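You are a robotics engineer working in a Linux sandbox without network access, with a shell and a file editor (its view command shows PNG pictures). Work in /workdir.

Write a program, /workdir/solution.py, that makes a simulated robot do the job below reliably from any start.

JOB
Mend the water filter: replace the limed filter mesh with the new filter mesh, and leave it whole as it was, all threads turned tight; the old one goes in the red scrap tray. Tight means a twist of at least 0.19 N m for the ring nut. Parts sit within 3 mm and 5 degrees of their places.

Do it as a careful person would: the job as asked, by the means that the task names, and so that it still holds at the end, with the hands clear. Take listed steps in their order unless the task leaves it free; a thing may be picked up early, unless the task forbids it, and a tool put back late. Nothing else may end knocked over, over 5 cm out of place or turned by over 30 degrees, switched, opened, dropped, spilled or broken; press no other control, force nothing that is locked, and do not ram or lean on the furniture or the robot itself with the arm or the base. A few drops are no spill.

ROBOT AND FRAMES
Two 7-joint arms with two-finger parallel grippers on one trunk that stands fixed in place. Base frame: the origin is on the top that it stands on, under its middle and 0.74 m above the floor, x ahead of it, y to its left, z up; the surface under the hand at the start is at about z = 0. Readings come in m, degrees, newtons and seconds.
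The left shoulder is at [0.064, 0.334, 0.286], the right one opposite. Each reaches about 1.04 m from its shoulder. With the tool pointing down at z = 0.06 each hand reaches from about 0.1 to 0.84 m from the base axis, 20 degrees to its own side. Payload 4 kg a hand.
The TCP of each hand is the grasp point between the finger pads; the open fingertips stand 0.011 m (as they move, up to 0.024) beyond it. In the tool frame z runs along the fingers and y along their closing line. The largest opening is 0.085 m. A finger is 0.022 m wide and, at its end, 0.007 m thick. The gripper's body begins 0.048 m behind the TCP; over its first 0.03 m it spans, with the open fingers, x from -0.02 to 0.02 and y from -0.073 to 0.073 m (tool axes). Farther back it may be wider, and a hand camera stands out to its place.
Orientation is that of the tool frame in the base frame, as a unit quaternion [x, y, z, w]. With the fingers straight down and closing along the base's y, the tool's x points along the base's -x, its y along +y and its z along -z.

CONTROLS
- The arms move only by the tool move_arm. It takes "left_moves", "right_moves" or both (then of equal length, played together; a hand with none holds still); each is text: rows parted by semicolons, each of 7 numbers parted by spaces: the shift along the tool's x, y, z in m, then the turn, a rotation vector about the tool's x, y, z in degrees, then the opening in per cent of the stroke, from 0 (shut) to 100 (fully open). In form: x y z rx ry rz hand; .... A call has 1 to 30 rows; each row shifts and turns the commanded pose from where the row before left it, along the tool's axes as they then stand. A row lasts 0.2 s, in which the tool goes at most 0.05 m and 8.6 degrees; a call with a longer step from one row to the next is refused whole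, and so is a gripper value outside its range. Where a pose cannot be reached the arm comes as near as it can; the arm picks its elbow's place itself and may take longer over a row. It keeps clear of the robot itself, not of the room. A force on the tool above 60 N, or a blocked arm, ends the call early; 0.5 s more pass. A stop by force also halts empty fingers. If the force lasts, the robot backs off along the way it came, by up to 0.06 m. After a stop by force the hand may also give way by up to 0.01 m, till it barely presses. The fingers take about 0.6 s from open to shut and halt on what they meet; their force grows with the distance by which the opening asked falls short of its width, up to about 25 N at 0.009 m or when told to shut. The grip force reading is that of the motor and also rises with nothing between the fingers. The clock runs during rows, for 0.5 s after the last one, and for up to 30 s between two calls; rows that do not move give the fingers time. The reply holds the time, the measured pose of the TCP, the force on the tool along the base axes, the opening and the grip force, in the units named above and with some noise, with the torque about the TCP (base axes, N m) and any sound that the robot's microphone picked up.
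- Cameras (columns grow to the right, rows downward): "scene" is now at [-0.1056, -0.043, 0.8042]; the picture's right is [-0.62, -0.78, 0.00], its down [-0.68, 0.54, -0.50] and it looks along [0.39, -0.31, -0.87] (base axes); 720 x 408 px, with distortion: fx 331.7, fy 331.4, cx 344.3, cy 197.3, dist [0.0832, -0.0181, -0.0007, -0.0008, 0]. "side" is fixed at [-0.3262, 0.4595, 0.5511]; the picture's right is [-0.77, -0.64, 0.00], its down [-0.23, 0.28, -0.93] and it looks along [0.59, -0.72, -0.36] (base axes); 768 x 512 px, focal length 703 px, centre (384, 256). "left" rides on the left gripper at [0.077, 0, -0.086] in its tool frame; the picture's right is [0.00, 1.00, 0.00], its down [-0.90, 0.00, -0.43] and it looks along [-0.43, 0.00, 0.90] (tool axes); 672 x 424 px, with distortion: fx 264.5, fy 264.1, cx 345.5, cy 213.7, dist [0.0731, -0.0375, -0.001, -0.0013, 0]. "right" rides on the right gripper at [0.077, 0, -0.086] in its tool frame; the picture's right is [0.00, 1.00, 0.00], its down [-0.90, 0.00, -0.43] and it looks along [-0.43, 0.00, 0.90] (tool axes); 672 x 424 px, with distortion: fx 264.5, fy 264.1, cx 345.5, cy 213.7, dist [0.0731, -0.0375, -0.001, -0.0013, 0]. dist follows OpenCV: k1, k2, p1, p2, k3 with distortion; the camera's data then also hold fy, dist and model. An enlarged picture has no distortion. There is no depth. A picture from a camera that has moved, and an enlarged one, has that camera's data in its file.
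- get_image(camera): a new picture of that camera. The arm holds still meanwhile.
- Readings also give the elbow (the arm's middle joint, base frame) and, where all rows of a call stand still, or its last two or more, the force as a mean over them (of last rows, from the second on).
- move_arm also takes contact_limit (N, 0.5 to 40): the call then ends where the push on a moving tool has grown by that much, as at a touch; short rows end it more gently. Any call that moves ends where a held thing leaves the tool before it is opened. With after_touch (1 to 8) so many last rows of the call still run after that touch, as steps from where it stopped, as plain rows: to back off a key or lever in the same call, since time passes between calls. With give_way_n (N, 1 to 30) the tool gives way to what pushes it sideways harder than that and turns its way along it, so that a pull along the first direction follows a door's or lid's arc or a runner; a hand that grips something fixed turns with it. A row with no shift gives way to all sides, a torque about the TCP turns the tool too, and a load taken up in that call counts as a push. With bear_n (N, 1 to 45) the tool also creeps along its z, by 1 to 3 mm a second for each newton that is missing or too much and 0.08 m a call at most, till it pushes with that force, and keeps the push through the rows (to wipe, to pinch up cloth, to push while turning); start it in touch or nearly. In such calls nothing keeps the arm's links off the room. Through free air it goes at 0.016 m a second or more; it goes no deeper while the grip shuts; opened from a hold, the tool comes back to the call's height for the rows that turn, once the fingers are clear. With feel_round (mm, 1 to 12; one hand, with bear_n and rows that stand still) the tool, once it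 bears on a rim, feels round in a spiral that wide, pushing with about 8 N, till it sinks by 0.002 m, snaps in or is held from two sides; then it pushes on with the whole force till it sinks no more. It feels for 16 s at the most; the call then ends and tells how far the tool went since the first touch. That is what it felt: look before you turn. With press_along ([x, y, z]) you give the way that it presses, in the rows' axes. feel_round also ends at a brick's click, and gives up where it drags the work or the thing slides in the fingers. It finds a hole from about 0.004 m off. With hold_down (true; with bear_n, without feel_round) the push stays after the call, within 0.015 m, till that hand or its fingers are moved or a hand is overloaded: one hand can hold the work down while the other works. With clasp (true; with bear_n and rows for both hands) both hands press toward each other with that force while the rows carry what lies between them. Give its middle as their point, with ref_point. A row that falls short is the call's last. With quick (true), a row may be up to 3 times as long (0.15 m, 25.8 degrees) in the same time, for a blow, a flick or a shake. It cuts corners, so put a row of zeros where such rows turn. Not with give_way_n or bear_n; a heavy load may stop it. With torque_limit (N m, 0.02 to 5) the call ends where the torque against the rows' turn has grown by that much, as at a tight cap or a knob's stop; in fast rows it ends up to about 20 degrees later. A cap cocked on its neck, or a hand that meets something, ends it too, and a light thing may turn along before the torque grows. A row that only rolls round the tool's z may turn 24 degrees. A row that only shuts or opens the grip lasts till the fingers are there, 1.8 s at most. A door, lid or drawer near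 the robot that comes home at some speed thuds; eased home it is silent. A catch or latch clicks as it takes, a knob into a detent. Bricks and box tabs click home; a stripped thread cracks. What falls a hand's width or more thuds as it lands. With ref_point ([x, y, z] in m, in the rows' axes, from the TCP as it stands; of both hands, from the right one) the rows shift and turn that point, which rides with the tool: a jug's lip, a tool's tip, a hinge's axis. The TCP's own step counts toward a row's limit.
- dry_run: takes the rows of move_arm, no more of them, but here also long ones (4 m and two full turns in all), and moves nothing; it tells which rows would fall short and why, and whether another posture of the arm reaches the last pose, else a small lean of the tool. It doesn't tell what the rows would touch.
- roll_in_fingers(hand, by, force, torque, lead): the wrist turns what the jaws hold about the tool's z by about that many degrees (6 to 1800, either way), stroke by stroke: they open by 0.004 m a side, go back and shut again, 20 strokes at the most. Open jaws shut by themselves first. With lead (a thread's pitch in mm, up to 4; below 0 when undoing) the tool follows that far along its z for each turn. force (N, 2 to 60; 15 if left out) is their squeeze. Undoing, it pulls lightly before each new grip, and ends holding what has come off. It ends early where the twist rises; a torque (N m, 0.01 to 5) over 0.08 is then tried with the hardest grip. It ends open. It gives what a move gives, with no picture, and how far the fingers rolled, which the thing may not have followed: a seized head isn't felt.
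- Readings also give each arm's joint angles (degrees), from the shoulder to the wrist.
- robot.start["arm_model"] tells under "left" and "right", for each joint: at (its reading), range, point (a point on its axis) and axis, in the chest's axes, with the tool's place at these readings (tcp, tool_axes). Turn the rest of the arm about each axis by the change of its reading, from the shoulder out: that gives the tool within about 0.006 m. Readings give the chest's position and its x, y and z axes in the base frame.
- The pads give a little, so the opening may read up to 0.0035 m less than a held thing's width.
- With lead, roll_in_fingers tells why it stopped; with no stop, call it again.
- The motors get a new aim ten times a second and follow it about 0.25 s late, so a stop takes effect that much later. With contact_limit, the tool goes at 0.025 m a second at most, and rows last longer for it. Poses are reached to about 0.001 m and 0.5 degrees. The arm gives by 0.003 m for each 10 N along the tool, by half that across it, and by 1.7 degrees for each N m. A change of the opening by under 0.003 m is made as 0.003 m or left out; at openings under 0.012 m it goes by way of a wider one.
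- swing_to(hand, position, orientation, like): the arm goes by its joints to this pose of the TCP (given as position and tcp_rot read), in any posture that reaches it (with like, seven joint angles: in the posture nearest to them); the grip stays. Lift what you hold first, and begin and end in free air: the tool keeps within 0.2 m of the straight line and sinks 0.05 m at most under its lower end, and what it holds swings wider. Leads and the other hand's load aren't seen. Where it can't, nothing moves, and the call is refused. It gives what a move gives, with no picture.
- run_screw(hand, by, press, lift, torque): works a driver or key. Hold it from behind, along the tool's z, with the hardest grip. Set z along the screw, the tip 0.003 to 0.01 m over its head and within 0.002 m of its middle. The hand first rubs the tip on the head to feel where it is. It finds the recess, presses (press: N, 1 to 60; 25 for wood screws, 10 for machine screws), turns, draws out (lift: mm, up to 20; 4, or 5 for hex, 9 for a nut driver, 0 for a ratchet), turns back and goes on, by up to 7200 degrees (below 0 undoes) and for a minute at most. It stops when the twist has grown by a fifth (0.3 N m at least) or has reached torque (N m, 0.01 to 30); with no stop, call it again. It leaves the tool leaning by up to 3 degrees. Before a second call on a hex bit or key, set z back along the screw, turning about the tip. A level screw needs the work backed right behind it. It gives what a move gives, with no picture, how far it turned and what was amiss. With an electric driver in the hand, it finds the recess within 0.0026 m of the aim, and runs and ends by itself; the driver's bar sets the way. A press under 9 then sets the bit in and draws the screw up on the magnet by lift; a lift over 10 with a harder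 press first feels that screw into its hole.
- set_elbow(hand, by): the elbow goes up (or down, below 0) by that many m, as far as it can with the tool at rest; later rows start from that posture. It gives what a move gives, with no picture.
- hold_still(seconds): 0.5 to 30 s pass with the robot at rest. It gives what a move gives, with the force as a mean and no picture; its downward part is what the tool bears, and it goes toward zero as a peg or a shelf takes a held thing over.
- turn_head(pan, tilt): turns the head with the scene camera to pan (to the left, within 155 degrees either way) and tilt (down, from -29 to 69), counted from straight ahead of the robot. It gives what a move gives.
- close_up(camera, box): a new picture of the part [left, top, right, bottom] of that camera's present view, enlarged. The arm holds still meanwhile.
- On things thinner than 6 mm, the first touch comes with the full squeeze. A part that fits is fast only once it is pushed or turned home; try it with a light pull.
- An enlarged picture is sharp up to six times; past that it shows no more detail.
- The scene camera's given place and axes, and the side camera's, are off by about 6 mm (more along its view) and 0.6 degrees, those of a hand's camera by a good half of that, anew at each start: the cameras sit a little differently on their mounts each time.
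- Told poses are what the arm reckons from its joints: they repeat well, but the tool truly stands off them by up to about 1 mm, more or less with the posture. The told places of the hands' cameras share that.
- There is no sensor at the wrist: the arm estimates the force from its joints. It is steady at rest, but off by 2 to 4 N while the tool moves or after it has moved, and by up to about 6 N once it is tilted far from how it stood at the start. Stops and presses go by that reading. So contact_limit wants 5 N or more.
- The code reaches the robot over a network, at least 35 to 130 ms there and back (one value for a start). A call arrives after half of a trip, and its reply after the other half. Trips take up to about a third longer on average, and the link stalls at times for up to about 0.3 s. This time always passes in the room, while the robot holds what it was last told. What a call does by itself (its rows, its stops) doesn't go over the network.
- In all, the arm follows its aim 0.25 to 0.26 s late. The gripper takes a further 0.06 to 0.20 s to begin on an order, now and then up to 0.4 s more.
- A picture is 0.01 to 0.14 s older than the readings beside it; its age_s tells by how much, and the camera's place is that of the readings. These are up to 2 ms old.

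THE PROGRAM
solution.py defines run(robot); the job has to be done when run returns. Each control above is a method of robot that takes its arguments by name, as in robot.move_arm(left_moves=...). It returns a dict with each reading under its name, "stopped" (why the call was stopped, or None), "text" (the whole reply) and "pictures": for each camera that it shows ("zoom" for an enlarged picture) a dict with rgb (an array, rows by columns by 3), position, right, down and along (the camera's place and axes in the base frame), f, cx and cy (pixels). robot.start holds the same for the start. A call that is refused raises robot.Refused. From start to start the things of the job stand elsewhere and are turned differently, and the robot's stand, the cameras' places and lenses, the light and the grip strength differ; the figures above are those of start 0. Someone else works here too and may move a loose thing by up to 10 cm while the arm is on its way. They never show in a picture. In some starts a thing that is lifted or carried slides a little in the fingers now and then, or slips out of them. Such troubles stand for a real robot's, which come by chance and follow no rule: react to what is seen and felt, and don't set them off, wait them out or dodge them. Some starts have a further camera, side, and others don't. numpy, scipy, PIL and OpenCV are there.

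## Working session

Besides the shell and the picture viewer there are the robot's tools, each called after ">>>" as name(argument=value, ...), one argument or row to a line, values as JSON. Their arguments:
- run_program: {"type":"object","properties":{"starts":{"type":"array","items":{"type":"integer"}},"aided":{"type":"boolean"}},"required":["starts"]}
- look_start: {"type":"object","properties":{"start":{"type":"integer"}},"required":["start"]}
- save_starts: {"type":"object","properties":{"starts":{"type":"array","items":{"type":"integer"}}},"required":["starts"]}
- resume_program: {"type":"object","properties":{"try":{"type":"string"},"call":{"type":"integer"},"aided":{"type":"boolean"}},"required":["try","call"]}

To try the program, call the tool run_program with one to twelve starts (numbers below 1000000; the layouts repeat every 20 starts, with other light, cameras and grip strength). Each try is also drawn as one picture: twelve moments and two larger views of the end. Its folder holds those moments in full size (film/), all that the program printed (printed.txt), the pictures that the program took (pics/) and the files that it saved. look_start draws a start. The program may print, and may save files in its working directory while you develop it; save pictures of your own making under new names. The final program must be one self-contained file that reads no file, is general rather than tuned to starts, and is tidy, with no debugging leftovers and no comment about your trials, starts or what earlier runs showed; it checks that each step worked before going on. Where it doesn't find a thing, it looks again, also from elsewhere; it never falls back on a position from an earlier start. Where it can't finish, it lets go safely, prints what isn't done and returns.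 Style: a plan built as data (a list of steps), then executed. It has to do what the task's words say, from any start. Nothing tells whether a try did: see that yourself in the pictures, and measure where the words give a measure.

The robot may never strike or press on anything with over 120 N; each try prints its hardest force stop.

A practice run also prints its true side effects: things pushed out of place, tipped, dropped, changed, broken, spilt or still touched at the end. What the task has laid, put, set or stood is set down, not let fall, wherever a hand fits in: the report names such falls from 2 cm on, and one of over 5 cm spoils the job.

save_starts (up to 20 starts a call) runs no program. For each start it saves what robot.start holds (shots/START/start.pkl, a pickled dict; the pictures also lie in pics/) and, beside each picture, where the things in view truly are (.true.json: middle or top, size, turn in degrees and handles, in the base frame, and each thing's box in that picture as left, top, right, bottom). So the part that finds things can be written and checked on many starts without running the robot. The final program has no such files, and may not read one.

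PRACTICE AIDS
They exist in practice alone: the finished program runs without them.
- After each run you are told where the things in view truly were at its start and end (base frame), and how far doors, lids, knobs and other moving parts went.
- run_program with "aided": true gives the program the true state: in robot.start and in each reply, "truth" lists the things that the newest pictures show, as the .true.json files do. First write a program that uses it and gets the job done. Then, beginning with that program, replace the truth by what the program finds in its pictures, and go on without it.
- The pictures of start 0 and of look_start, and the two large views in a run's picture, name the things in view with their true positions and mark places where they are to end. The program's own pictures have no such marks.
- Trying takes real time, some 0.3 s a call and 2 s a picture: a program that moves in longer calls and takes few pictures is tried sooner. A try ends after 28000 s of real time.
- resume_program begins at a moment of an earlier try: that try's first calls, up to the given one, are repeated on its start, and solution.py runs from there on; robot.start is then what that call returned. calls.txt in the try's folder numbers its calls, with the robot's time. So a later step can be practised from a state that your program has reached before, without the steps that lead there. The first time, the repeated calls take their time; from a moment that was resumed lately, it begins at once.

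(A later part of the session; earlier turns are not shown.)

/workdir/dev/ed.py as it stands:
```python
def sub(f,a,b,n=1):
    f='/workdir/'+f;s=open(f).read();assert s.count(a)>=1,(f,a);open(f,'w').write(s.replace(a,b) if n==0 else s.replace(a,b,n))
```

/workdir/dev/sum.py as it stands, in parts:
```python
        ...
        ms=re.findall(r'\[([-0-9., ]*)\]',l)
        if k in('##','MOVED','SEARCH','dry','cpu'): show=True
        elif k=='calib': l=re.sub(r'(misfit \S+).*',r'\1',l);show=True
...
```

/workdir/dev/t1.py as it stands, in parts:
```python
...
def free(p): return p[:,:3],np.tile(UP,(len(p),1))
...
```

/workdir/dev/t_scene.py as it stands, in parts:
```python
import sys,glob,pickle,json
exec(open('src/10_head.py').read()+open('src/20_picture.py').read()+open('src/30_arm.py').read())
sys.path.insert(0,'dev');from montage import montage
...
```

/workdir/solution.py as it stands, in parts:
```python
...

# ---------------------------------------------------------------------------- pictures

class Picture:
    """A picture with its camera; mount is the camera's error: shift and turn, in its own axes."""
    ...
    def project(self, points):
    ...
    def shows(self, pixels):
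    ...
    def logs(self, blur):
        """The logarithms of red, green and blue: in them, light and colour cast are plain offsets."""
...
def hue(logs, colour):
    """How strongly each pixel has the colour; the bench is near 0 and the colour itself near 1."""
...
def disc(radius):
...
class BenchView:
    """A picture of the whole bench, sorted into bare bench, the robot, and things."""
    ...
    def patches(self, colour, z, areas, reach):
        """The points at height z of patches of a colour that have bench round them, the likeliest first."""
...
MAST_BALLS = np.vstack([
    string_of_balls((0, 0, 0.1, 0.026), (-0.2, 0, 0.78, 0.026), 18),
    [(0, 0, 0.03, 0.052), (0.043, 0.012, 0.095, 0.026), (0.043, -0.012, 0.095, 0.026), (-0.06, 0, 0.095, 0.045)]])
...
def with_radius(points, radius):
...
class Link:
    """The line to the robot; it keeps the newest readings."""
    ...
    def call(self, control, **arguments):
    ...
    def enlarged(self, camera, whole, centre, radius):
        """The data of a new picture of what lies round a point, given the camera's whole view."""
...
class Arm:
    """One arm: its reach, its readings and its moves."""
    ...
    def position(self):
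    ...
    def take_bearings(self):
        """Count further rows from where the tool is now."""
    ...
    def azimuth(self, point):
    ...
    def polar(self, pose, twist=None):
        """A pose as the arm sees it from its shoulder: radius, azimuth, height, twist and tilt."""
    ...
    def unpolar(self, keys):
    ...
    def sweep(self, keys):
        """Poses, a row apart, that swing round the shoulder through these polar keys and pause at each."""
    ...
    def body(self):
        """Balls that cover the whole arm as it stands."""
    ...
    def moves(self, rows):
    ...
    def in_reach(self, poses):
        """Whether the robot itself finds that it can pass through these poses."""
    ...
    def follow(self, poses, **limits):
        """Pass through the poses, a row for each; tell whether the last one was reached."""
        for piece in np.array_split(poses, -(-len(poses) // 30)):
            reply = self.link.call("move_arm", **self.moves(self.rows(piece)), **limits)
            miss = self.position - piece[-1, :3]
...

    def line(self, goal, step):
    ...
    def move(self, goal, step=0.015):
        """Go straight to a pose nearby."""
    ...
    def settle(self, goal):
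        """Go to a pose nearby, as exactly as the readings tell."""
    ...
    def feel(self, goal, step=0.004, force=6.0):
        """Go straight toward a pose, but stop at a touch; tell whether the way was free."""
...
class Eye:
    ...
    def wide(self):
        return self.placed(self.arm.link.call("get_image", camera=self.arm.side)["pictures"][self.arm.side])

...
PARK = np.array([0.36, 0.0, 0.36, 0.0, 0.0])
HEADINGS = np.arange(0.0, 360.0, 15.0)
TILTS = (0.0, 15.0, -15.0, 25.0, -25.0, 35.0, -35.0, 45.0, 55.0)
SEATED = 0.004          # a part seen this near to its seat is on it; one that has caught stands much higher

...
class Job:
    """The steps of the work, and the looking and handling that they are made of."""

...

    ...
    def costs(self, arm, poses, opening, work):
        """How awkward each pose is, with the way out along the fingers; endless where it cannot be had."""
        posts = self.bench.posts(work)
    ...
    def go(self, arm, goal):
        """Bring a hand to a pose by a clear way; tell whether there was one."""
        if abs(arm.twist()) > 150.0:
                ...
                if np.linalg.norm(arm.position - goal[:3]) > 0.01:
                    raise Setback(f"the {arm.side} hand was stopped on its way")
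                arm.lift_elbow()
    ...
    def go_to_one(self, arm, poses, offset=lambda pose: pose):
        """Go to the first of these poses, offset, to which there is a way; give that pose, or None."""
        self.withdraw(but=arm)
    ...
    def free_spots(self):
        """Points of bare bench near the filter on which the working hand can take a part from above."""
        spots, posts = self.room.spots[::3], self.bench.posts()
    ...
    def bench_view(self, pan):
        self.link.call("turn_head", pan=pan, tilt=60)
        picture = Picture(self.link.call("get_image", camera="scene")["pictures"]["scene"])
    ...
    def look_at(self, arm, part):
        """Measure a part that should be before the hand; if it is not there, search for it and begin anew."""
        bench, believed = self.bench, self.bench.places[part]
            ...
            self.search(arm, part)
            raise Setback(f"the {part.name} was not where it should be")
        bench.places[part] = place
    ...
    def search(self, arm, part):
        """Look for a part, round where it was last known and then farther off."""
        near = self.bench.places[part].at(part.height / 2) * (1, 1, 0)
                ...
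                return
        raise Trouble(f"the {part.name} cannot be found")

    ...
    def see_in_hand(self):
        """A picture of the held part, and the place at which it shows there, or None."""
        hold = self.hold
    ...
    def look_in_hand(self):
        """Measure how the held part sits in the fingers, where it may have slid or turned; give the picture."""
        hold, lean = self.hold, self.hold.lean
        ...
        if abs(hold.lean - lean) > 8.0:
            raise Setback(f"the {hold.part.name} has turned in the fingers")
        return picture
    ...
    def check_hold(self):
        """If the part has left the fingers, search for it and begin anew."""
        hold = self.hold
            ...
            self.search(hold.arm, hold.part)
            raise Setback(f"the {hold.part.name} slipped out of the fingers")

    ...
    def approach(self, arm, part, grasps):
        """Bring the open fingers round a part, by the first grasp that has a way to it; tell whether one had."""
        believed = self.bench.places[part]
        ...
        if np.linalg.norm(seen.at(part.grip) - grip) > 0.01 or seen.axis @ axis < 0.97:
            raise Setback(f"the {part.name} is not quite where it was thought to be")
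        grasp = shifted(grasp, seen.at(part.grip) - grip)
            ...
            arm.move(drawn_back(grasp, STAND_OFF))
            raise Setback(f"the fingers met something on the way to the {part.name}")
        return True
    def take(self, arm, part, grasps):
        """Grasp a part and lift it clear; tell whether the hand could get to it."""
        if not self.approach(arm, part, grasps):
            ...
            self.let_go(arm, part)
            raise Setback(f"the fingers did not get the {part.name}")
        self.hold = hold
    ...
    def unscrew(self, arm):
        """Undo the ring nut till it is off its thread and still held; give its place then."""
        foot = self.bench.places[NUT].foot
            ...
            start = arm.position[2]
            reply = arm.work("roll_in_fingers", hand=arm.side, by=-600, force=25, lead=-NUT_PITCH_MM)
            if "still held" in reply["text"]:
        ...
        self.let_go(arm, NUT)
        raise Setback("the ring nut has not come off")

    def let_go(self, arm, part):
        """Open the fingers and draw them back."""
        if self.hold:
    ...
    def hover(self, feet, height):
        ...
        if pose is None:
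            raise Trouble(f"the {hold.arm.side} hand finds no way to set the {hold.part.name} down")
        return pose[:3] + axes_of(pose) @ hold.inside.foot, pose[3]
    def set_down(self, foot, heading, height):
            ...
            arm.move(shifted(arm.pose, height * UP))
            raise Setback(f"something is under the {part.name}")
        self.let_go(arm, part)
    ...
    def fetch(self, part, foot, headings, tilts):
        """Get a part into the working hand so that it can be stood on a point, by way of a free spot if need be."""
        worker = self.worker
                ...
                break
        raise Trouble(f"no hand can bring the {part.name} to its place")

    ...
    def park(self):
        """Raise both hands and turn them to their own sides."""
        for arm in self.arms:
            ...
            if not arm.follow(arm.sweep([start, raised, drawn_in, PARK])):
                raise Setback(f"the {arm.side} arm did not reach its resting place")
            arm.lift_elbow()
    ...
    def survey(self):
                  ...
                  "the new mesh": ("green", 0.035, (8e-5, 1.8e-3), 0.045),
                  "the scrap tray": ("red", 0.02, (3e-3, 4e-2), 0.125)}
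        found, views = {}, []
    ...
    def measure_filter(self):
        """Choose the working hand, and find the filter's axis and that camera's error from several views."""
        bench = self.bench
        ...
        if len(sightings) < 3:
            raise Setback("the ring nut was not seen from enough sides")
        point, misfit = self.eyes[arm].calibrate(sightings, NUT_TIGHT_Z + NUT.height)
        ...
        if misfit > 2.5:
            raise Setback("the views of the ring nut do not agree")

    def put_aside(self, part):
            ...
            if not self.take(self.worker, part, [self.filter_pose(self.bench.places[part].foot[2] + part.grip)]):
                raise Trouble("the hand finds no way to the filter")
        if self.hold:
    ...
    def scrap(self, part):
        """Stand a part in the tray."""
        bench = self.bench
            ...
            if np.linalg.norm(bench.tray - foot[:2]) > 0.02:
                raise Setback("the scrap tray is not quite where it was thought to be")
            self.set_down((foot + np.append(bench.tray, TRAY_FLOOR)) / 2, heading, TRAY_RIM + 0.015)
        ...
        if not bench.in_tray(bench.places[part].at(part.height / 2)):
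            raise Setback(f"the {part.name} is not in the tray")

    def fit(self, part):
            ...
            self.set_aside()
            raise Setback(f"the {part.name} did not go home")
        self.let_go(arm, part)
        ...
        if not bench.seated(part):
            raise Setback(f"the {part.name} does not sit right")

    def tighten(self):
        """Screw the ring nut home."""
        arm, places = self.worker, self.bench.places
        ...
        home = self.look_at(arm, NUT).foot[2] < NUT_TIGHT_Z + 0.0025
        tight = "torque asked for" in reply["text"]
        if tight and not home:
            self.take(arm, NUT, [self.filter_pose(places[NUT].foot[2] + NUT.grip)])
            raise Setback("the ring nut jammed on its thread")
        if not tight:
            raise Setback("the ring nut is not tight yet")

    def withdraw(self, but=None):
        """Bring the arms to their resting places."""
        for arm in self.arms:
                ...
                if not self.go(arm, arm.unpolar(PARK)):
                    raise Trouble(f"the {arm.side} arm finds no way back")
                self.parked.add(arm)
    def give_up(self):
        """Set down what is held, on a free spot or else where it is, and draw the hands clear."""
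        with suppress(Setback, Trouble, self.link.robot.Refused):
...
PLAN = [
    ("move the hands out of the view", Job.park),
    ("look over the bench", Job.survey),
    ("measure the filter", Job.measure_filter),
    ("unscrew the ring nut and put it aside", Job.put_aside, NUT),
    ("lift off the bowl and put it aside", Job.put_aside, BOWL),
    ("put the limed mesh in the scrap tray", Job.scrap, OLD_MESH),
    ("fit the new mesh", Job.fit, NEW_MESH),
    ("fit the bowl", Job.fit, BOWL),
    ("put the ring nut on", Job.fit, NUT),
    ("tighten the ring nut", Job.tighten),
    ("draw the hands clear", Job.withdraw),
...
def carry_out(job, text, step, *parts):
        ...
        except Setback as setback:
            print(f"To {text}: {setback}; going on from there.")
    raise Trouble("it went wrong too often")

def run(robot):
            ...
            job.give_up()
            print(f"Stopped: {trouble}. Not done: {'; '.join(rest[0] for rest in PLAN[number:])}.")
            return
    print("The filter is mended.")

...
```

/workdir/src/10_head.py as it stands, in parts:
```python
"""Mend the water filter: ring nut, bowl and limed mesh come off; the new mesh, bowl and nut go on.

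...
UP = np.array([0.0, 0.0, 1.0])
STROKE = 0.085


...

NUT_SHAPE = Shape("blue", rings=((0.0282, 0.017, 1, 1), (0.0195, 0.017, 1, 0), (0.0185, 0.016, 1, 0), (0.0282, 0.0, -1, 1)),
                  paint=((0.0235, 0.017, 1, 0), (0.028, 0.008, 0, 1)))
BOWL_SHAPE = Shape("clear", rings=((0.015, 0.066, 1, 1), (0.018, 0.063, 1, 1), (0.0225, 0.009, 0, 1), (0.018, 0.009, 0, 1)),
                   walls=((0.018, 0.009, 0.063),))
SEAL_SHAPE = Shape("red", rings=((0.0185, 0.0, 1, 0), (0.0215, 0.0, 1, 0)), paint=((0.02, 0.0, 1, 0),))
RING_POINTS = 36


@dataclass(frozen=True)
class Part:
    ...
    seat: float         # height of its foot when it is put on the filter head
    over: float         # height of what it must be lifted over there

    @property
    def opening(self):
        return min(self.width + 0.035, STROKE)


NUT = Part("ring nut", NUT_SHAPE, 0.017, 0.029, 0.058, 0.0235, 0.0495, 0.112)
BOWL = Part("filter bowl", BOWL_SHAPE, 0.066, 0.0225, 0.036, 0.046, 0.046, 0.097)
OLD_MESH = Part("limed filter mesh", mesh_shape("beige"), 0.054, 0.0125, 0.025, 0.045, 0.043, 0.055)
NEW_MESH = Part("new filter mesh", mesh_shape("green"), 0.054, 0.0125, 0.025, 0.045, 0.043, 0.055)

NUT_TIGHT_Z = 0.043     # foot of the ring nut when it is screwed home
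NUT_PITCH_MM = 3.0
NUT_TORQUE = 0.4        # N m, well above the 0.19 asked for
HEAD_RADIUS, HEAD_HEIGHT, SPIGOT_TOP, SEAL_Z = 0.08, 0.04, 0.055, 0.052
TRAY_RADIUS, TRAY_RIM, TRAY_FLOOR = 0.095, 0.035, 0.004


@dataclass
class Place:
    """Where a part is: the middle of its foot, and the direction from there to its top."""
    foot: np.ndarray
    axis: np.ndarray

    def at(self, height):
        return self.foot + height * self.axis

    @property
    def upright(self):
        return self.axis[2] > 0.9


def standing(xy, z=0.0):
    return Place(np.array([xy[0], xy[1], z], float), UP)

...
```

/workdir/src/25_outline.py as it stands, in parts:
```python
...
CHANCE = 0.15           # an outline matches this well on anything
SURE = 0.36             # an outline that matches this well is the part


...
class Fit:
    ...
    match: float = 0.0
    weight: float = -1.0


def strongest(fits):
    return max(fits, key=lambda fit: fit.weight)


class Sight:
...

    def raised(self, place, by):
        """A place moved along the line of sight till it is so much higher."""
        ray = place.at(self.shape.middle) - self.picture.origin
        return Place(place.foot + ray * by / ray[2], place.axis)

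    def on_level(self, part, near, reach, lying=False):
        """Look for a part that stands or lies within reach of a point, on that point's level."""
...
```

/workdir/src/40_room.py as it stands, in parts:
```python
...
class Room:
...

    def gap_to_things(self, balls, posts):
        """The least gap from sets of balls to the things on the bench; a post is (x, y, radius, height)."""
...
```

```bash
cd /workdir && cp -r src src_v017 && python3 - <<'EOF'
exec(open('dev/ed.py').read())
sub('src/10_head.py','''NUT_SHAPE = Shape("blue", rings=((0.0282, 0.017, 1, 1), (0.0195, 0.017, 1, 0), (0.0185, 0.016, 1, 0), (0.0282, 0.0, -1, 1)),
                  paint=((0.0235, 0.017, 1, 0), (0.028, 0.008, 0, 1)))
BOWL_SHAPE = Shape("clear", rings=((0.015, 0.066, 1, 1), (0.018, 0.063, 1, 1), (0.0225, 0.009, 0, 1), (0.018, 0.009, 0, 1)),
                   walls=((0.018, 0.009, 0.063),))
''','''NUT_SHAPE = Shape("blue",
                  rings=((0.0282, 0.017, 1, 1), (0.0195, 0.017, 1, 0), (0.0185, 0.016, 1, 0), (0.0282, 0.0, -1, 1),
                         (0.0245, 0.0, -1, 0), (0.0236, 0.001, -1, 0), (0.0184, 0.013, -1, 0)),
                  paint=((0.0235, 0.017, 1, 0), (0.028, 0.008, 0, 1), (0.026, 0.0, -1, 0)))
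BOWL_SHAPE = Shape("clear",
                   rings=((0.015, 0.066, 1, 1), (0.018, 0.063, 1, 1), (0.0225, 0.009, 0, 1), (0.018, 0.009, 0, 1)),
                   walls=((0.018, 0.009, 0.063),))
''')
sub('src/10_head.py','''    over: float         # height of what it must be lifted over there

    @property
    def opening(self):
        return min(self.width + 0.035, STROKE)
''','''    over: float         # height of what it must be lifted over there
    reversible: bool = False

    @property
    def opening(self):
        return min(self.width + 0.035, STROKE)

    @property
    def droop(self):
        """The slope of its axis when it lies on its side."""
        return (self.radius - self.width / 2) / self.height

    @property
    def rests(self):
        """The ways its axis can point when it is at rest: standing, on its top, on its side."""
        lying = unit(level(HEADINGS) - self.droop * UP)
        return [UP[None], lying[HEADINGS < 180.0]] if self.reversible else [UP[None], -UP[None], lying]

    def depth(self, axis):
        """How far it reaches below its middle when its axis points this way."""
        aside, rise = np.linalg.norm(axis[..., :2], axis=-1), axis[..., 2] * self.height / 2
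        return np.maximum(self.radius * aside + rise, self.width / 2 * aside - rise)

    def middle(self, place):
        return place.at(self.height / 2)

    def lowest(self, place):
        """Its lowest level, as a point under its middle."""
        return self.middle(place) - self.depth(place.axis) * UP

    def lean(self, axis):
        """The hand's tilt at which it is upright, given its axis in the tool frame."""
        lean = np.degrees(np.arctan2(axis[..., 0], -axis[..., 2]))
        return wrap(2 * lean) / 2 if self.reversible else lean
''')
sub('src/10_head.py','0.045, 0.043, 0.055)','0.045, 0.043, 0.055, reversible=True)',0)
sub('src/10_head.py','STROKE = 0.085\n','HEADINGS = np.arange(0.0, 360.0, 15.0)\nSTROKE = 0.085\n')
sub('src/10_head.py','''        return self.axis[2] > 0.9
''','''        return self.axis[2] > 0.98
''')
s=open('src/25_outline.py').read()
s=s[:s.index('    def on_level(self, part')]+'''    def on_level(self, part, near, reach, axes=UP[None]):
        """Look for a part that rests on the level of a point, within reach of it, with one of these axes."""
        lying = abs(axes[0, 2]) < 0.9
        step = 0.004 if lying else 0.003
        points = near + round_patch(reach, step)
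        axes, points = np.tile(axes, (len(points), 1)), np.repeat(points, len(axes), axis=0)
        return self.best(points + part.depth(axes)[:, None] * UP, axes, step, turns=(UP,) if lying else ())

    def anyhow(self, part, near, reach, heights):
        """Look for a part that is turned any way, with its middle within reach of a point and at these heights."""
        rises = np.linspace(0.0 if part.reversible else -1.0, 1.0, 32 if part.reversible else 64)
        axes = np.sqrt(1 - rises[:, None] ** 2) * level(137.5 * np.arange(len(rises))) + rises[:, None] * UP
        points = np.vstack([near + z * UP + round_patch(reach, 0.006) for z in heights])
        return self.best(np.repeat(points, len(axes), axis=0), np.tile(axes, (len(points), 1)), 0.006, turns=np.eye(3))


def round_patch(radius, step):
    offsets = np.arange(-radius, radius + step, step)
    return np.array([(x, y, 0.0) for x in offsets for y in offsets if np.hypot(x, y) <= radius])
'''
s=s.replace('''SURE = 0.36             # an outline that matches this well is the part
''','''SURE = 0.36             # this well, it is the part that was expected there
PLAIN = 0.5             # this well, it is the part wherever it is
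''')
s=s.replace('''    def raised(self, place, by):
        """A place moved along the line of sight till it is so much higher."""
        ray = place.at(self.shape.middle) - self.picture.origin
        return Place(place.foot + ray * by / ray[2], place.axis)
''','''    def raised(self, fit, by):
        """A fit moved along the line of sight till it is so much higher."""
        ray = fit.place.at(self.shape.middle) - self.picture.origin
        return Fit(Place(fit.place.foot + ray * by / ray[2], fit.place.axis), fit.match, fit.weight)
''')
s=s.replace('''    weight: float = -1.0

''','''    weight: float = -1.0

    def __bool__(self):
        return bool(self.match > SURE)

''',1)
s=s.replace('''    return max(fits, key=lambda fit: fit.weight)
''','''    return max(fits, key=lambda fit: fit.weight, default=Fit())
''',1)
open('src/25_outline.py','w').write(s)
EOF
cat > src/55_things.py <<'EOF'


# ---------------------------------------------------------------------------- what is where

SEATED = 0.004          # a part seen this near to its seat is on it; one that has caught stands much higher


def poses_at(points, headings, tilts):
    """Every pose made of one of these points, headings and tilts."""
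    return np.array([(*point, heading, tilt) for point in np.atleast_2d(points) for heading in headings for tilt in tilts])


def grasps(part, place, tilts, headings=HEADINGS):
    """Poses that take a part by the end that is toward the hand, with the closing line square to its axis."""
    if abs(place.axis[2]) < 0.98:
        headings = np.unique(bearing(place.axis) + 180.0 * (np.round((np.array(headings) - bearing(place.axis)) / 180.0) % 2))
    poses = poses_at(part.middle(place), headings, tilts)
    toward_hand = np.clip(-2.0 * axes_of(poses)[..., 2] @ place.axis, -1.0, 1.0)[:, None] * place.axis
    poses = shifted(poses, (part.grip - part.height / 2) * toward_hand)
    if not place.upright:
        tilt = np.radians(poses[:, 4])
        poses[:, 2] = np.maximum(poses[:, 2], part.lowest(place)[2] + 0.025 * np.cos(tilt) + 0.011 * np.abs(np.sin(tilt)))
    return poses


def righting_grasps(part, place):
    """Grasps from which tilting the hand the other way brings a part a quarter turn nearer to upright."""
    poses = grasps(part, place, (50.0, -40.0))
    leans = part.lean(place.axis @ axes_of(poses))
    return poses if place.axis[2] < -0.5 else poses[np.abs(leans) < 60.0]


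class Hold:
    """A part in the fingers; its place there, and how far off the camera sees it, are in the tool frame."""

    def __init__(self, arm, part, place):
        self.arm, self.part, self.inside, self.bias = arm, part, None, np.zeros(3)
        self.note(place)

    def note(self, place):
        """Keep where the part is; between flat pads it is central, and square to their closing line."""
        if self.part.reversible and place.axis @ self.arm.axes[:, 2] > 0:
            place = Place(place.at(self.part.height), -place.axis)
        flat = self.arm.axes * (1.0, 0.0, 1.0)
        self.inside = Place(flat.T @ (place.foot - self.arm.position), unit(flat.T @ place.axis))

    def place_at(self, point, axes):
        return Place(point + axes @ self.inside.foot, axes @ self.inside.axis)

    @property
    def place(self):
        return self.place_at(self.arm.position, self.arm.axes)

    @property
    def lowest(self):
        return self.part.lowest(self.place)

    @property
    def lean(self):
        return self.part.lean(self.inside.axis)

    @property
    def pitches(self):
        """The angles from upright at which the hand can bring the part to rest, the least first."""
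        side = 90.0 + np.degrees(self.part.droop)
        return [pitch for pitch in (0.0, side, -side, 180.0) if abs(wrap(self.lean + pitch)) < 65.0]

    @property
    def firm(self):
        return self.part.width - 0.007 < self.arm.width < 2 * self.part.radius + 0.004

    @property
    def balls(self):
        """Balls of the tool frame that fill the part."""
        balls, across = fill(self.part.radius, self.part.height), np.array([0.0, 1.0, 0.0])
        turned = balls[:, :3] @ [np.cross(across, self.inside.axis), across, self.inside.axis]
        return with_radius(self.inside.foot + turned, balls[:, 3])

    def poses(self, point, headings, pitch=0.0):
        """The hand's poses that rest the part on a point, at this angle from upright."""
        poses = poses_at(point, headings, [wrap(self.lean + pitch)])
        return shifted(poses, -np.array([self.part.lowest(self.place_at(0.0, axes)) for axes in axes_of(poses)]))


class Bench:
    """Where the filter, the tray and the loose parts are."""

    def __init__(self, filter_xy, tray_points, new_mesh_xy):
        self.filter = filter_xy
        self.places = {NUT: standing(filter_xy, NUT_TIGHT_Z), BOWL: standing(filter_xy, BOWL.seat),
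                       OLD_MESH: standing(filter_xy, OLD_MESH.seat), NEW_MESH: standing(new_mesh_xy)}
        self.tray = self.tray_outline = None
        self.move_tray(tray_points)

    def move_filter(self, xy):
        for place in filter(self.on_filter, self.places.values()):
            place.foot[:2] += xy - self.filter
        self.filter = np.array(xy)

    def move_tray(self, points):
        self.tray_outline = cv2.convexHull(points[:, :2].astype(np.float32))
        self.tray = np.array(cv2.minAreaRect(self.tray_outline)[0])

    def on_filter(self, place):
        return place.upright and 0.033 < place.foot[2] < 0.06 and np.linalg.norm(place.foot[:2] - self.filter) < 0.008

    def seated(self, part):
        place = self.places.get(part)
        return place is not None and self.on_filter(place) and place.foot[2] - part.seat < SEATED

    def in_tray(self, point):
        return cv2.pointPolygonTest(self.tray_outline, (float(point[0]), float(point[1])), False) > 0

    def floor(self, point):
        return TRAY_FLOOR if self.in_tray(point) else 0.0

    def aloft(self, part):
        """Whether a part is higher up than the bench or the tray would bear it."""
        return part.lowest(self.places[part])[2] > TRAY_FLOOR + 0.008

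    def posts(self, work=None, tight=False):
        """The known things as posts (x, y, radius, height), but for those at a point where the hand has work."""
        posts = [(*self.filter, HEAD_RADIUS, HEAD_HEIGHT), (*self.filter, 0.023, SPIGOT_TOP), (*self.tray, TRAY_RADIUS, TRAY_RIM)]
        for part, place in self.places.items():
            middle, sideways = part.middle(place), np.linalg.norm(place.axis[:2])
            posts.append((*middle[:2], part.radius + sideways * part.height / 3, middle[2] + part.depth(-place.axis)))
        return [post for post in posts if work is None
                or np.linalg.norm(post[:2] - work[:2]) > (post[2] + 0.04 if tight else min(post[2] + 0.008, 0.05))]

    # what pictures show

    def see_seal(self, picture):
        """Take the filter's axis from its red seal, if that shows."""
        seal = Sight(picture, SEAL_SHAPE).fit(standing(self.filter, SEAL_Z), 0.0015, shifts=np.eye(3)[:2])
        if seal and np.linalg.norm(seal.place.foot[:2] - self.filter) < 0.006:
            self.move_filter(seal.place.foot[:2])

    def see_on_filter(self, sight, part, z):
        """The fit of a part that sits on the filter at about this height."""
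        start = standing(self.filter, z)
        fit = sight.fit(start, 0.0015)
        if np.linalg.norm((fit.place.foot - start.foot) * (1, 1, 0.4)) > 0.004:
            return Fit()
        low = part.seat - fit.place.foot[2]
        return sight.raised(fit, low) if part is not NUT and abs(low) < SEATED else fit

    def see_at_rest(self, sight, part, near, reach, likely=UP):
        """The fit of a part that rests on the bench or in the tray, within reach of a point."""
        fits = []
        for axes in part.rests:
            fit = sight.on_level(part, near * (1, 1, 0), reach, axes)
            if fit:
                # Its depth is better known from what it rests on than from its size in the picture.
                low = self.floor(part.middle(fit.place)) - part.lowest(fit.place)[2]
                if abs(low) < 0.1 * (sight.picture.origin[2] - part.middle(fit.place)[2]):
                    fit.weight += 0.02 * (fit.place.axis @ likely)
                    fits.append(sight.raised(fit, low))
        return strongest(fits)

    def see_caught(self, sight, part):
        """The fit of a part that has caught on the filter, however it lies there."""
        return sight.anyhow(part, np.append(self.filter, 0.0), HEAD_RADIUS, np.arange(0.03, 0.13, 0.018))

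    def see_tray(self, picture):
        """Take the tray's outline from a picture taken over it; tell whether it shows."""
        red = cv2.morphologyEx((hue(picture.logs(1.0), "red") > 0.6).astype(np.uint8), cv2.MORPH_OPEN, disc(4))
        if not red.any():
            return False
        points = picture.on_level(np.argwhere(red)[::5, ::-1].astype(float), TRAY_RIM / 2)
        points = points[(np.linalg.norm(points[:, :2] - self.tray, axis=-1) < 0.22)
                        & (np.linalg.norm(points[:, :2] - self.filter, axis=-1) > 0.06)]
        if len(points) < 200:
            return False
        self.move_tray(points[np.linalg.norm(points - np.median(points, axis=0), axis=-1) < 0.16])
        return True
EOF
cat > src/60_job.py <<'EOF'


# ---------------------------------------------------------------------------- the job

STAND_OFF = 0.07        # from this far back a hand looks at what it is about to take
PARK = np.array([0.36, 0.0, 0.36, 0.0, 0.0])
TILTS = (0.0, 15.0, -15.0, 25.0, -25.0, 35.0, -35.0, 45.0, 55.0)
# How things show from afar: colour, height of it, least and most area, and the distance to the bare bench round them.
PATCHES = {"filter": ("blue", 0.04, (6e-4, 5e-3), 0.1),
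           "new mesh": ("green", 0.035, (8e-5, 1.8e-3), 0.045),
           "scrap tray": ("red", 0.02, (3e-3, 4e-2), 0.125)}


class Job:
    """The steps of the work, and the looking and handling that they are made of."""

    def __init__(self, robot):
        self.link = Link(robot)
        self.arms = [Arm(self.link, side) for side in ("right", "left")]
        self.eyes = {arm: Eye(arm) for arm in self.arms}
        self.bench = self.room = self.worker = self.heading = self.hold = None
        self.parked = set()

    # choosing poses and going there

    def costs(self, arm, poses, opening, posts):
        """How awkward each pose is, with the way out along the fingers; endless where it cannot be had."""
        gaps = np.min([self.room.gap(arm, drawn_back(poses, back), opening, posts) for back in (0.0, STAND_OFF)], axis=0)
        twist = np.abs(wrap(poses[:, 3] - arm.azimuth(poses)))
        costs = np.abs(poses[:, 4]) / 25.0 + twist / 100.0 - np.minimum(gaps, 0.03) / 0.008
        return np.where((gaps > 0.002) & (twist < 145.0), costs, np.inf)

    def ranked(self, arm, poses, opening, posts):
        costs = self.costs(arm, poses, opening, posts) if len(poses) else []
        return [poses[k] for k in np.argsort(costs) if np.isfinite(costs[k])]

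    def filter_pose(self, z, twist=0.0):
        return np.array([*self.bench.filter, z, self.heading + twist, 0.0])

    def go(self, arm, goal):
        """Bring a hand to a pose by a clear way; tell whether there was one."""
        if abs(arm.twist()) > 150.0:
            arm.unwind()
        arm.lift_elbow()
        load = self.hold.balls if self.hold and self.hold.arm is arm else np.zeros((0, 4))
        for poses in islice(self.room.routes(arm, goal, arm.width, self.bench.posts(), load), 7):
            if arm.in_reach(poses):
                self.parked.discard(arm)
                arm.follow(poses)
                self.check_hold()
                if np.linalg.norm(arm.position - goal[:3]) > 0.01:
                    raise Setback(f"the {arm.side} hand was stopped on its way")
                arm.lift_elbow()
                return True
        return False

    def go_to_one(self, arm, poses, offset=lambda pose: pose):
        """Go to the first of these poses, offset, to which there is a way; give that pose, or None."""
        if poses:
            self.withdraw(but=arm)
        return next((pose for pose in poses[:6] if self.go(arm, offset(pose))), None)

    def go_to_filter(self, pose):
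        if self.go_to_one(self.worker, [pose]) is None:
            raise Trouble("the hand finds no way to the filter")

    def free_spots(self):
        """Points of bare bench near the filter on which the working hand can take a part from above."""
        spots, posts = self.room.spots[::3], self.bench.posts()
        apart = np.min([np.linalg.norm(spots[:, :2] - post[:2], axis=-1) - post[2] for post in posts], axis=0)
        distance = np.linalg.norm(spots[:, :2] - self.bench.filter, axis=-1)
        near = [k for k in np.argsort(distance) if apart[k] > 0.05][:400]
        poses = poses_at(spots[near] + 0.025 * UP, HEADINGS[::4], [0.0])
        gaps = self.room.gap(self.worker, poses, STROKE, posts).reshape(len(near), -1)
        costs = (distance[near] / 0.1 - np.clip(gaps, 0.0, 0.07).mean(axis=1) / 0.015
                 - np.minimum(apart[near], 0.08) / 0.02 - np.minimum(spots[near, 0], 0.2) / 0.08)
        return spots[near][[k for k in np.argsort(costs) if gaps[k].max() > 0.008][::4]]

    # looking

    def head_picture(self, pan):
        self.link.call("turn_head", pan=pan, tilt=60)
        return Picture(self.link.call("get_image", camera="scene")["pictures"]["scene"])

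    def bench_views(self):
        """The bench as the head sees it, ahead and to both sides, and then as the hands do."""
        robot = np.vstack([MAST_BALLS] + [arm.body() for arm in self.arms])
        for pan in (0, -45, 45):
            yield BenchView(self.head_picture(pan), robot)
        for eye in self.eyes.values():
            yield BenchView(eye.wide(), robot)

    def locate(self, *names):
        """The first view of the bench, and the points of each of these things, from as many views as it takes."""
        found, first = {}, None
        for view in self.bench_views():
            first = first or view
            for name in set(names) - found.keys():
                for points in view.patches(*PATCHES[name])[:1]:
                    found[name] = points
            if len(found) == len(names):
                return first, *(found[name] for name in names)
        raise Trouble(f"the {' and the '.join(set(names) - found.keys())} cannot be seen")

    def look_at(self, arm, part):
        """Measure a part that should be before the hand; if it is not there, search for it and begin anew."""
        bench, believed = self.bench, self.bench.places[part]
        picture = self.eyes[arm].close(part.middle(believed), 0.06)
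        sight = Sight(picture, part.shape)
        if bench.on_filter(believed):
            if part is not NUT:
                bench.see_seal(picture)
            fit = bench.see_on_filter(sight, part, believed.foot[2])
        elif bench.aloft(part):
            fit = sight.fit(believed, 0.004, turns=np.eye(3))
        else:
            fit = bench.see_at_rest(sight, part, part.middle(believed), 0.035, believed.axis)
        if not fit:
            self.search(arm, part)
            raise Setback(f"the {part.name} was not where it should be")
        bench.places[part] = fit.place
        return fit.place

    def search(self, arm, part):
        """Look for a part, round where it was last known and then farther off."""
        best = Fit()
        for fit in self.sightings(arm, part):
            if fit.match > best.match and self.room.is_open(part.middle(fit.place)):
                best = fit
            if best.match > PLAIN:
                break
        if not best:
            raise Trouble(f"the {part.name} cannot be found")
        self.bench.places[part] = best.place

    def sightings(self, arm, part):
        """The best fits of a part in pictures from more and more places."""
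        bench, near = self.bench, part.middle(self.bench.places[part]) * (1, 1, 0)
        poses = self.ranked(arm, drawn_back(poses_at(near, HEADINGS, TILTS), 0.21), arm.width, bench.posts())
        for _ in range(2):
            pose = self.go_to_one(arm, poses)
            if pose is not None:
                sight = Sight(self.eyes[arm].close(near, 0.13), part.shape)
                yield bench.see_at_rest(sight, part, near, 0.16)
                yield bench.see_on_filter(sight, part, part.seat)
                if np.linalg.norm(near[:2] - bench.filter) < 2 * HEAD_RADIUS:
                    yield bench.see_caught(sight, part)
                poses = [other for other in poses if abs(wrap(other[3] - pose[3])) > 100.0]
        self.withdraw()
        whole = self.head_picture(0)
        tiles = near + np.array([(x, y, 0.0) for x in 0.22 * np.arange(-2, 3) for y in 0.22 * np.arange(-2, 3)])
        for centre in sorted(tiles, key=lambda centre: np.linalg.norm(centre - near)):
            if whole.shows(whole.project(centre)) and np.linalg.norm(centre) < 1.0:
                sight = Sight(Picture(self.link.enlarged("scene", whole, centre, 0.16)), part.shape)
                yield bench.see_at_rest(sight, part, centre, 0.16)

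    def see_in_hand(self):
        """A picture of the held part, and the place at which it shows there, or None."""
        hold = self.hold
        believed, (x, y, z) = Place(hold.place.foot + hold.arm.axes @ hold.bias, hold.place.axis), hold.arm.axes.T
        middle = hold.part.middle(believed)
        picture = self.eyes[hold.arm].close(middle, 0.06)
        sight = Sight(picture, hold.part.shape)
        near = sight.fit(believed, 0.0015, turns=(y,))
        slides = np.mgrid[-0.012:0.0121:0.002, -0.01:0.0201:0.002, -0.8:0.81:0.1].reshape(3, -1, 1)
        axes = Rotation.from_rotvec(slides[2] * y).apply(believed.axis)
        far = sight.best(middle + slides[0] * x + slides[1] * z, axes, 0.002, turns=(y,))
        fit = far if far.weight > near.weight + 0.03 else near
        return picture, fit.place if fit.match > 0.8 * SURE else None

    def look_in_hand(self):
        """Measure how the held part sits in the fingers, where it may have slid or turned; give the picture."""
        hold, axis = self.hold, self.hold.inside.axis
        picture, seen = self.see_in_hand()
        if seen:
            hold.note(Place(seen.foot - hold.arm.axes @ hold.bias, seen.axis))
        if hold.inside.axis @ axis < 0.99:
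            raise Setback(f"the {hold.part.name} has turned in the fingers")
        return picture

    # handling

    def check_hold(self):
        """If the part has left the fingers, search for it and begin anew."""
        hold = self.hold
        if hold and not hold.firm:
            self.hold, self.bench.places[hold.part] = None, standing(hold.lowest)
            hold.arm.fingers(hold.part.opening)
            hold.arm.move(shifted(hold.arm.pose, 0.04 * UP))
            self.search(hold.arm, hold.part)
            raise Setback(f"the {hold.part.name} slipped out of the fingers")

    def approach(self, arm, part, poses):
        """Bring the open fingers round a part, by the first grasp that has a way to it; tell whether one had."""
        believed = self.bench.places[part]
        planned = self.go_to_one(arm, poses, lambda pose: drawn_back(pose, STAND_OFF))
        if planned is None:
            return False
        arm.fingers(part.opening)
        seen = self.look_at(arm, part)
        grasp = grasps(part, seen, planned[4:], planned[3:4])[0]
        alike = abs(seen.axis @ believed.axis) if part.reversible else seen.axis @ believed.axis
        if np.linalg.norm(grasp[:3] - planned[:3]) > 0.01 or alike < 0.97:
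            raise Setback(f"the {part.name} is not quite where it was thought to be")
        if self.bench.on_filter(seen) and part in (NUT, BOWL):
            grasp[:2] = (grasp[:2] + self.bench.filter) / 2
        arm.settle(drawn_back(grasp, STAND_OFF))
        if not arm.feel(grasp) and not arm.feel(grasp):
            arm.move(drawn_back(grasp, STAND_OFF))
            raise Setback(f"the fingers met something on the way to the {part.name}")
        return True

    def take(self, arm, part, poses):
        """Grasp a part and lift it clear; tell whether the hand could get to it."""
        if not self.approach(arm, part, poses):
            return False
        place = self.bench.places[part]
        clear = part.over + 0.02 if self.bench.aloft(part) else 0.05
        if part is NUT and self.bench.on_filter(place):
            place = self.unscrew(arm)
        else:
            arm.fingers(0.0)
        hold = Hold(arm, part, place)
        if not hold.firm:
            self.let_go(arm, part)
            raise Setback(f"the fingers did not get the {part.name}")
        self.hold = hold
        del self.bench.places[part]
        # The part has not moved yet, so its first sight tells how far off the camera sees it.
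        _, seen = self.see_in_hand()
        if seen and np.linalg.norm(seen.at(part.grip) - hold.place.at(part.grip)) < 0.008:
            hold.bias = (seen.at(part.grip) - hold.place.at(part.grip)) @ arm.axes
        arm.move(shifted(arm.pose, max(clear - hold.lowest[2], 0.02) * UP), step=0.008)
        self.check_hold()
        return True

    def pick_up(self, part, tilts=(0.0,)):
        """Take a part: if it stands, by the working hand at one of these tilts; else as can be done."""
        bench, place = self.bench, self.bench.places[part]
        arms = sorted(self.arms, key=lambda arm: arm is not self.worker)
        if part in (NUT, BOWL) and bench.on_filter(place):
            ways = [(self.worker, grasps(part, place, [0.0], [self.heading]), False)]
        else:
            if place.upright:
                ways = [(self.worker, grasps(part, place, [tilt]), False) for tilt in tilts]
            else:
                ways = [(arm, righting_grasps(part, place), False) for arm in arms]
            ways += [(arm, grasps(part, place, TILTS), False) for arm in arms]
            ways += [(arm, grasps(part, place, TILTS[:3]), True) for arm in arms]
        for arm, poses, tight in ways:
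            if self.take(arm, part, self.ranked(arm, poses, part.opening, bench.posts(part.middle(place), tight))):
                return
        raise Trouble(f"no hand can get to the {part.name}")

    def unscrew(self, arm):
        """Undo the ring nut till it is off its thread and still held; give its place then."""
        foot = self.bench.places[NUT].foot
        for _ in range(4):
            start = arm.position[2]
            reply = arm.work("roll_in_fingers", hand=arm.side, by=-600, force=25, lead=-NUT_PITCH_MM)
            if "still held" in reply["text"]:
                arm.opening = 0.0
                return standing(self.bench.filter, arm.position[2] - NUT.grip)
            foot[2] = min(foot[2] + arm.position[2] - start, NUT.seat)
            arm.fingers(NUT.opening)
            arm.unwind()
            arm.settle(self.filter_pose(foot[2] + NUT.grip))
        self.let_go(arm, NUT)
        raise Setback("the ring nut has not come off")

    def let_go(self, arm, part):
        """Open the fingers and draw them back."""
        if self.hold:
            self.hold, self.bench.places[part] = None, self.hold.place
        arm.fingers(part.opening)
        arm.move(drawn_back(arm.pose, STAND_OFF))

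    def lower(self, point, heading, pitch, height):
        """Bring the held part to a height over a point and down till it touches; give what is left to go."""
        hold = self.hold
        hold.arm.settle(hold.poses(point + height * UP, [heading], pitch)[0])
        self.check_hold()
        for _ in range(2):
            hold.arm.feel(hold.poses(point - 0.008 * UP, [heading], pitch)[0])
            self.check_hold()
            if hold.lowest[2] - point[2] < 0.002:
                break
        return hold.lowest[2] - point[2]

    def resting_poses(self, points, pitch):
        """Poses that rest the held part on these points; if not upright, so that it can be righted from there."""
        hold, part = self.hold, self.hold.part

        def serves(pose):
            place = hold.place_at(pose[:3], axes_of(pose))
            return place.upright or self.ranked(self.worker, righting_grasps(part, place), part.opening, self.bench.posts())

        for point in points:
            poses = self.ranked(hold.arm, hold.poses(point, HEADINGS, pitch), part.opening, self.bench.posts(point))
            yield from islice(filter(serves, poses), 2)

    def hover(self, points, height, pitches):
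        """Bring the held part to a height over the first point that has a way; give point, heading and pitch."""
        hold = self.hold
        for pitch in pitches:
            poses = list(islice(self.resting_poses(points, pitch), 6))
            pose = self.go_to_one(hold.arm, poses, lambda pose: shifted(pose, height * UP))
            if pose is not None:
                return hold.part.lowest(hold.place_at(pose[:3], axes_of(pose))), pose[3], pitch
        raise Trouble(f"the {hold.arm.side} hand finds no way to set the {hold.part.name} down")

    def set_down(self, point, heading, pitch, height):
        """Rest the held part on the point under it, and see how it has come to rest."""
        arm, part = self.hold.arm, self.hold.part
        self.look_in_hand()
        if self.lower(point, heading, pitch, height) > 0.012:
            arm.move(shifted(arm.pose, height * UP))
            self.room.give_up_spot(point)
            raise Setback(f"something is under the {part.name}")
        self.let_go(arm, part)
        self.look_at(arm, part)

    def set_aside(self):
        self.set_down(*self.hover(self.free_spots(), 0.03, self.hold.pitches), 0.03)

    def fetch(self, part, point, headings, tilts):
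        """Get a part into the working hand so that it can be stood on a point, by way of a free spot if need be."""
        worker = self.worker

        def cost(poses):
            return self.costs(worker, poses, part.opening, self.bench.posts(point)).min()

        costs = {tilt: cost(poses_at(point + part.grip * UP, headings, [tilt])) for tilt in tilts}
        for _ in range(6):
            hold = self.hold
            if hold and hold.arm is worker and abs(hold.lean) < max(tilts) + 7.0 and cost(hold.poses(point, headings)) < np.inf:
                return
            if hold:
                self.set_aside()
            self.pick_up(part, [tilt for tilt in sorted(costs, key=costs.get) if costs[tilt] < np.inf])
        raise Trouble(f"no hand can bring the {part.name} to its place")

    def put_on(self, part):
        """Bring a part over the filter head, lower it till it is home, and let it go."""
        arm, bench, height = self.worker, self.bench, part.over + 0.012 - part.seat
        self.fetch(part, np.append(bench.filter, part.seat), [self.heading], TILTS[:3])
        hold = self.hold
        self.go_to_filter(hold.poses(np.append(bench.filter, part.seat + height + 0.008), [self.heading])[0])
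        picture = self.look_in_hand()
        if part is NEW_MESH:
            bench.see_seal(picture)
        if self.lower(np.append(bench.filter, part.seat), self.heading, 0.0, height) > 0.002:
            arm.work("move_arm", **arm.moves([[0.0] * 6] * 15), bear_n=5, feel_round=4, press_along=list(-arm.axes[2]))
            self.check_hold()
        if hold.place.foot[2] - part.seat > 0.002:
            with suppress(Setback):
                self.look_in_hand()
        if hold.place.foot[2] - part.seat > 0.003 or hold.place.axis[2] < 0.99:
            arm.move(shifted(arm.pose, (part.seat + height - hold.lowest[2]) * UP), step=0.008)
            self.check_hold()
            self.set_aside()
            raise Setback(f"the {part.name} did not go home")
        self.let_go(arm, part)

    # the steps

    def park(self):
        """Raise both hands and turn them to their own sides."""
        for arm in self.arms:
            start = arm.polar(arm.pose, arm.twist())
            raised = np.array([start[0] - 0.02, start[1], PARK[2], start[3], 0.0])
            drawn_in = np.array([PARK[0] + 0.02, start[1], PARK[2], 0.6 * start[3], 0.0])
            if not arm.follow(arm.sweep([start, raised, drawn_in, PARK])):
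                raise Setback(f"the {arm.side} arm did not reach its resting place")
            arm.lift_elbow()
            self.parked.add(arm)

    def survey(self):
        """Find the filter, the tray and the new mesh, and map what else stands on the bench."""
        view, nut, tray, new_mesh = self.locate("filter", "scrap tray", "new mesh")
        self.bench = Bench(nut.mean(axis=0)[:2], tray, new_mesh.mean(axis=0))
        self.room = Room(self.arms, view, self.bench.posts())

    def measure_filter(self):
        """Choose the working hand, and find the filter's axis and that camera's error from several views."""
        bench = self.bench

        def awkwardness(arm):
            at_filter = self.costs(arm, poses_at((*bench.filter, 0.066), HEADINGS, [0.0]), STROKE, bench.posts(bench.filter))
            at_tray = self.costs(arm, poses_at((*bench.tray, 0.05), HEADINGS, TILTS), OLD_MESH.opening, bench.posts(bench.tray))
            return np.median(at_filter) + at_tray.min() + abs(np.linalg.norm(bench.filter - arm.shoulder[:2]) - 0.45) / 0.2

        arm = self.worker = min(self.arms, key=awkwardness)
        self.heading = arm.azimuth(np.append(bench.filter, 0.0))
        sightings = []
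        for z, twist in ((0.22, 0.0), (0.14, 90.0), (0.2, 45.0), (0.14, -90.0), (0.14, 0.0)):
            if self.go(arm, self.filter_pose(z, twist)):
                near, reach = bench.places[NUT].foot, 0.012 if sightings else 0.05
                sight = Sight(self.eyes[arm].close(near, 0.045 + reach), NUT_SHAPE)
                fit = sight.on_level(NUT, near, reach)
                if fit.match > 0.8 * SURE:
                    sightings.append((sight.picture, fit.place.at(NUT.height)))
                    bench.move_filter(sight.raised(fit, NUT_TIGHT_Z - fit.place.foot[2]).place.foot[:2])
        if len(sightings) < 3:
            raise Setback("the ring nut was not seen from enough sides")
        point, misfit = self.eyes[arm].calibrate(sightings, NUT_TIGHT_Z + NUT.height)
        bench.move_filter(point[:2])
        if misfit > 2.5:
            raise Setback("the views of the ring nut do not agree")

    def put_aside(self, part):
        """Take a part off the filter and set it on the bench."""
        if not self.hold and self.bench.aloft(part):
            self.pick_up(part)
        if self.hold:
            self.set_aside()

    def scrap(self, part):
        """Stand a part in the tray."""
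        bench, eye = self.bench, self.eyes[self.worker]
        if self.hold or not bench.in_tray(part.middle(bench.places[part])):
            self.fetch(part, np.append(bench.tray, TRAY_FLOOR), HEADINGS, TILTS)
            point, heading, _ = self.hover([np.append(bench.tray, TRAY_FLOOR)], 0.09, [0.0])
            if not bench.see_tray(eye.wide()):
                self.withdraw()
                bench.move_tray(self.locate("scrap tray")[1])
                raise Setback("the scrap tray was not where it should be")
            if np.linalg.norm(bench.tray - point[:2]) > 0.02:
                raise Setback("the scrap tray is not quite where it was thought to be")
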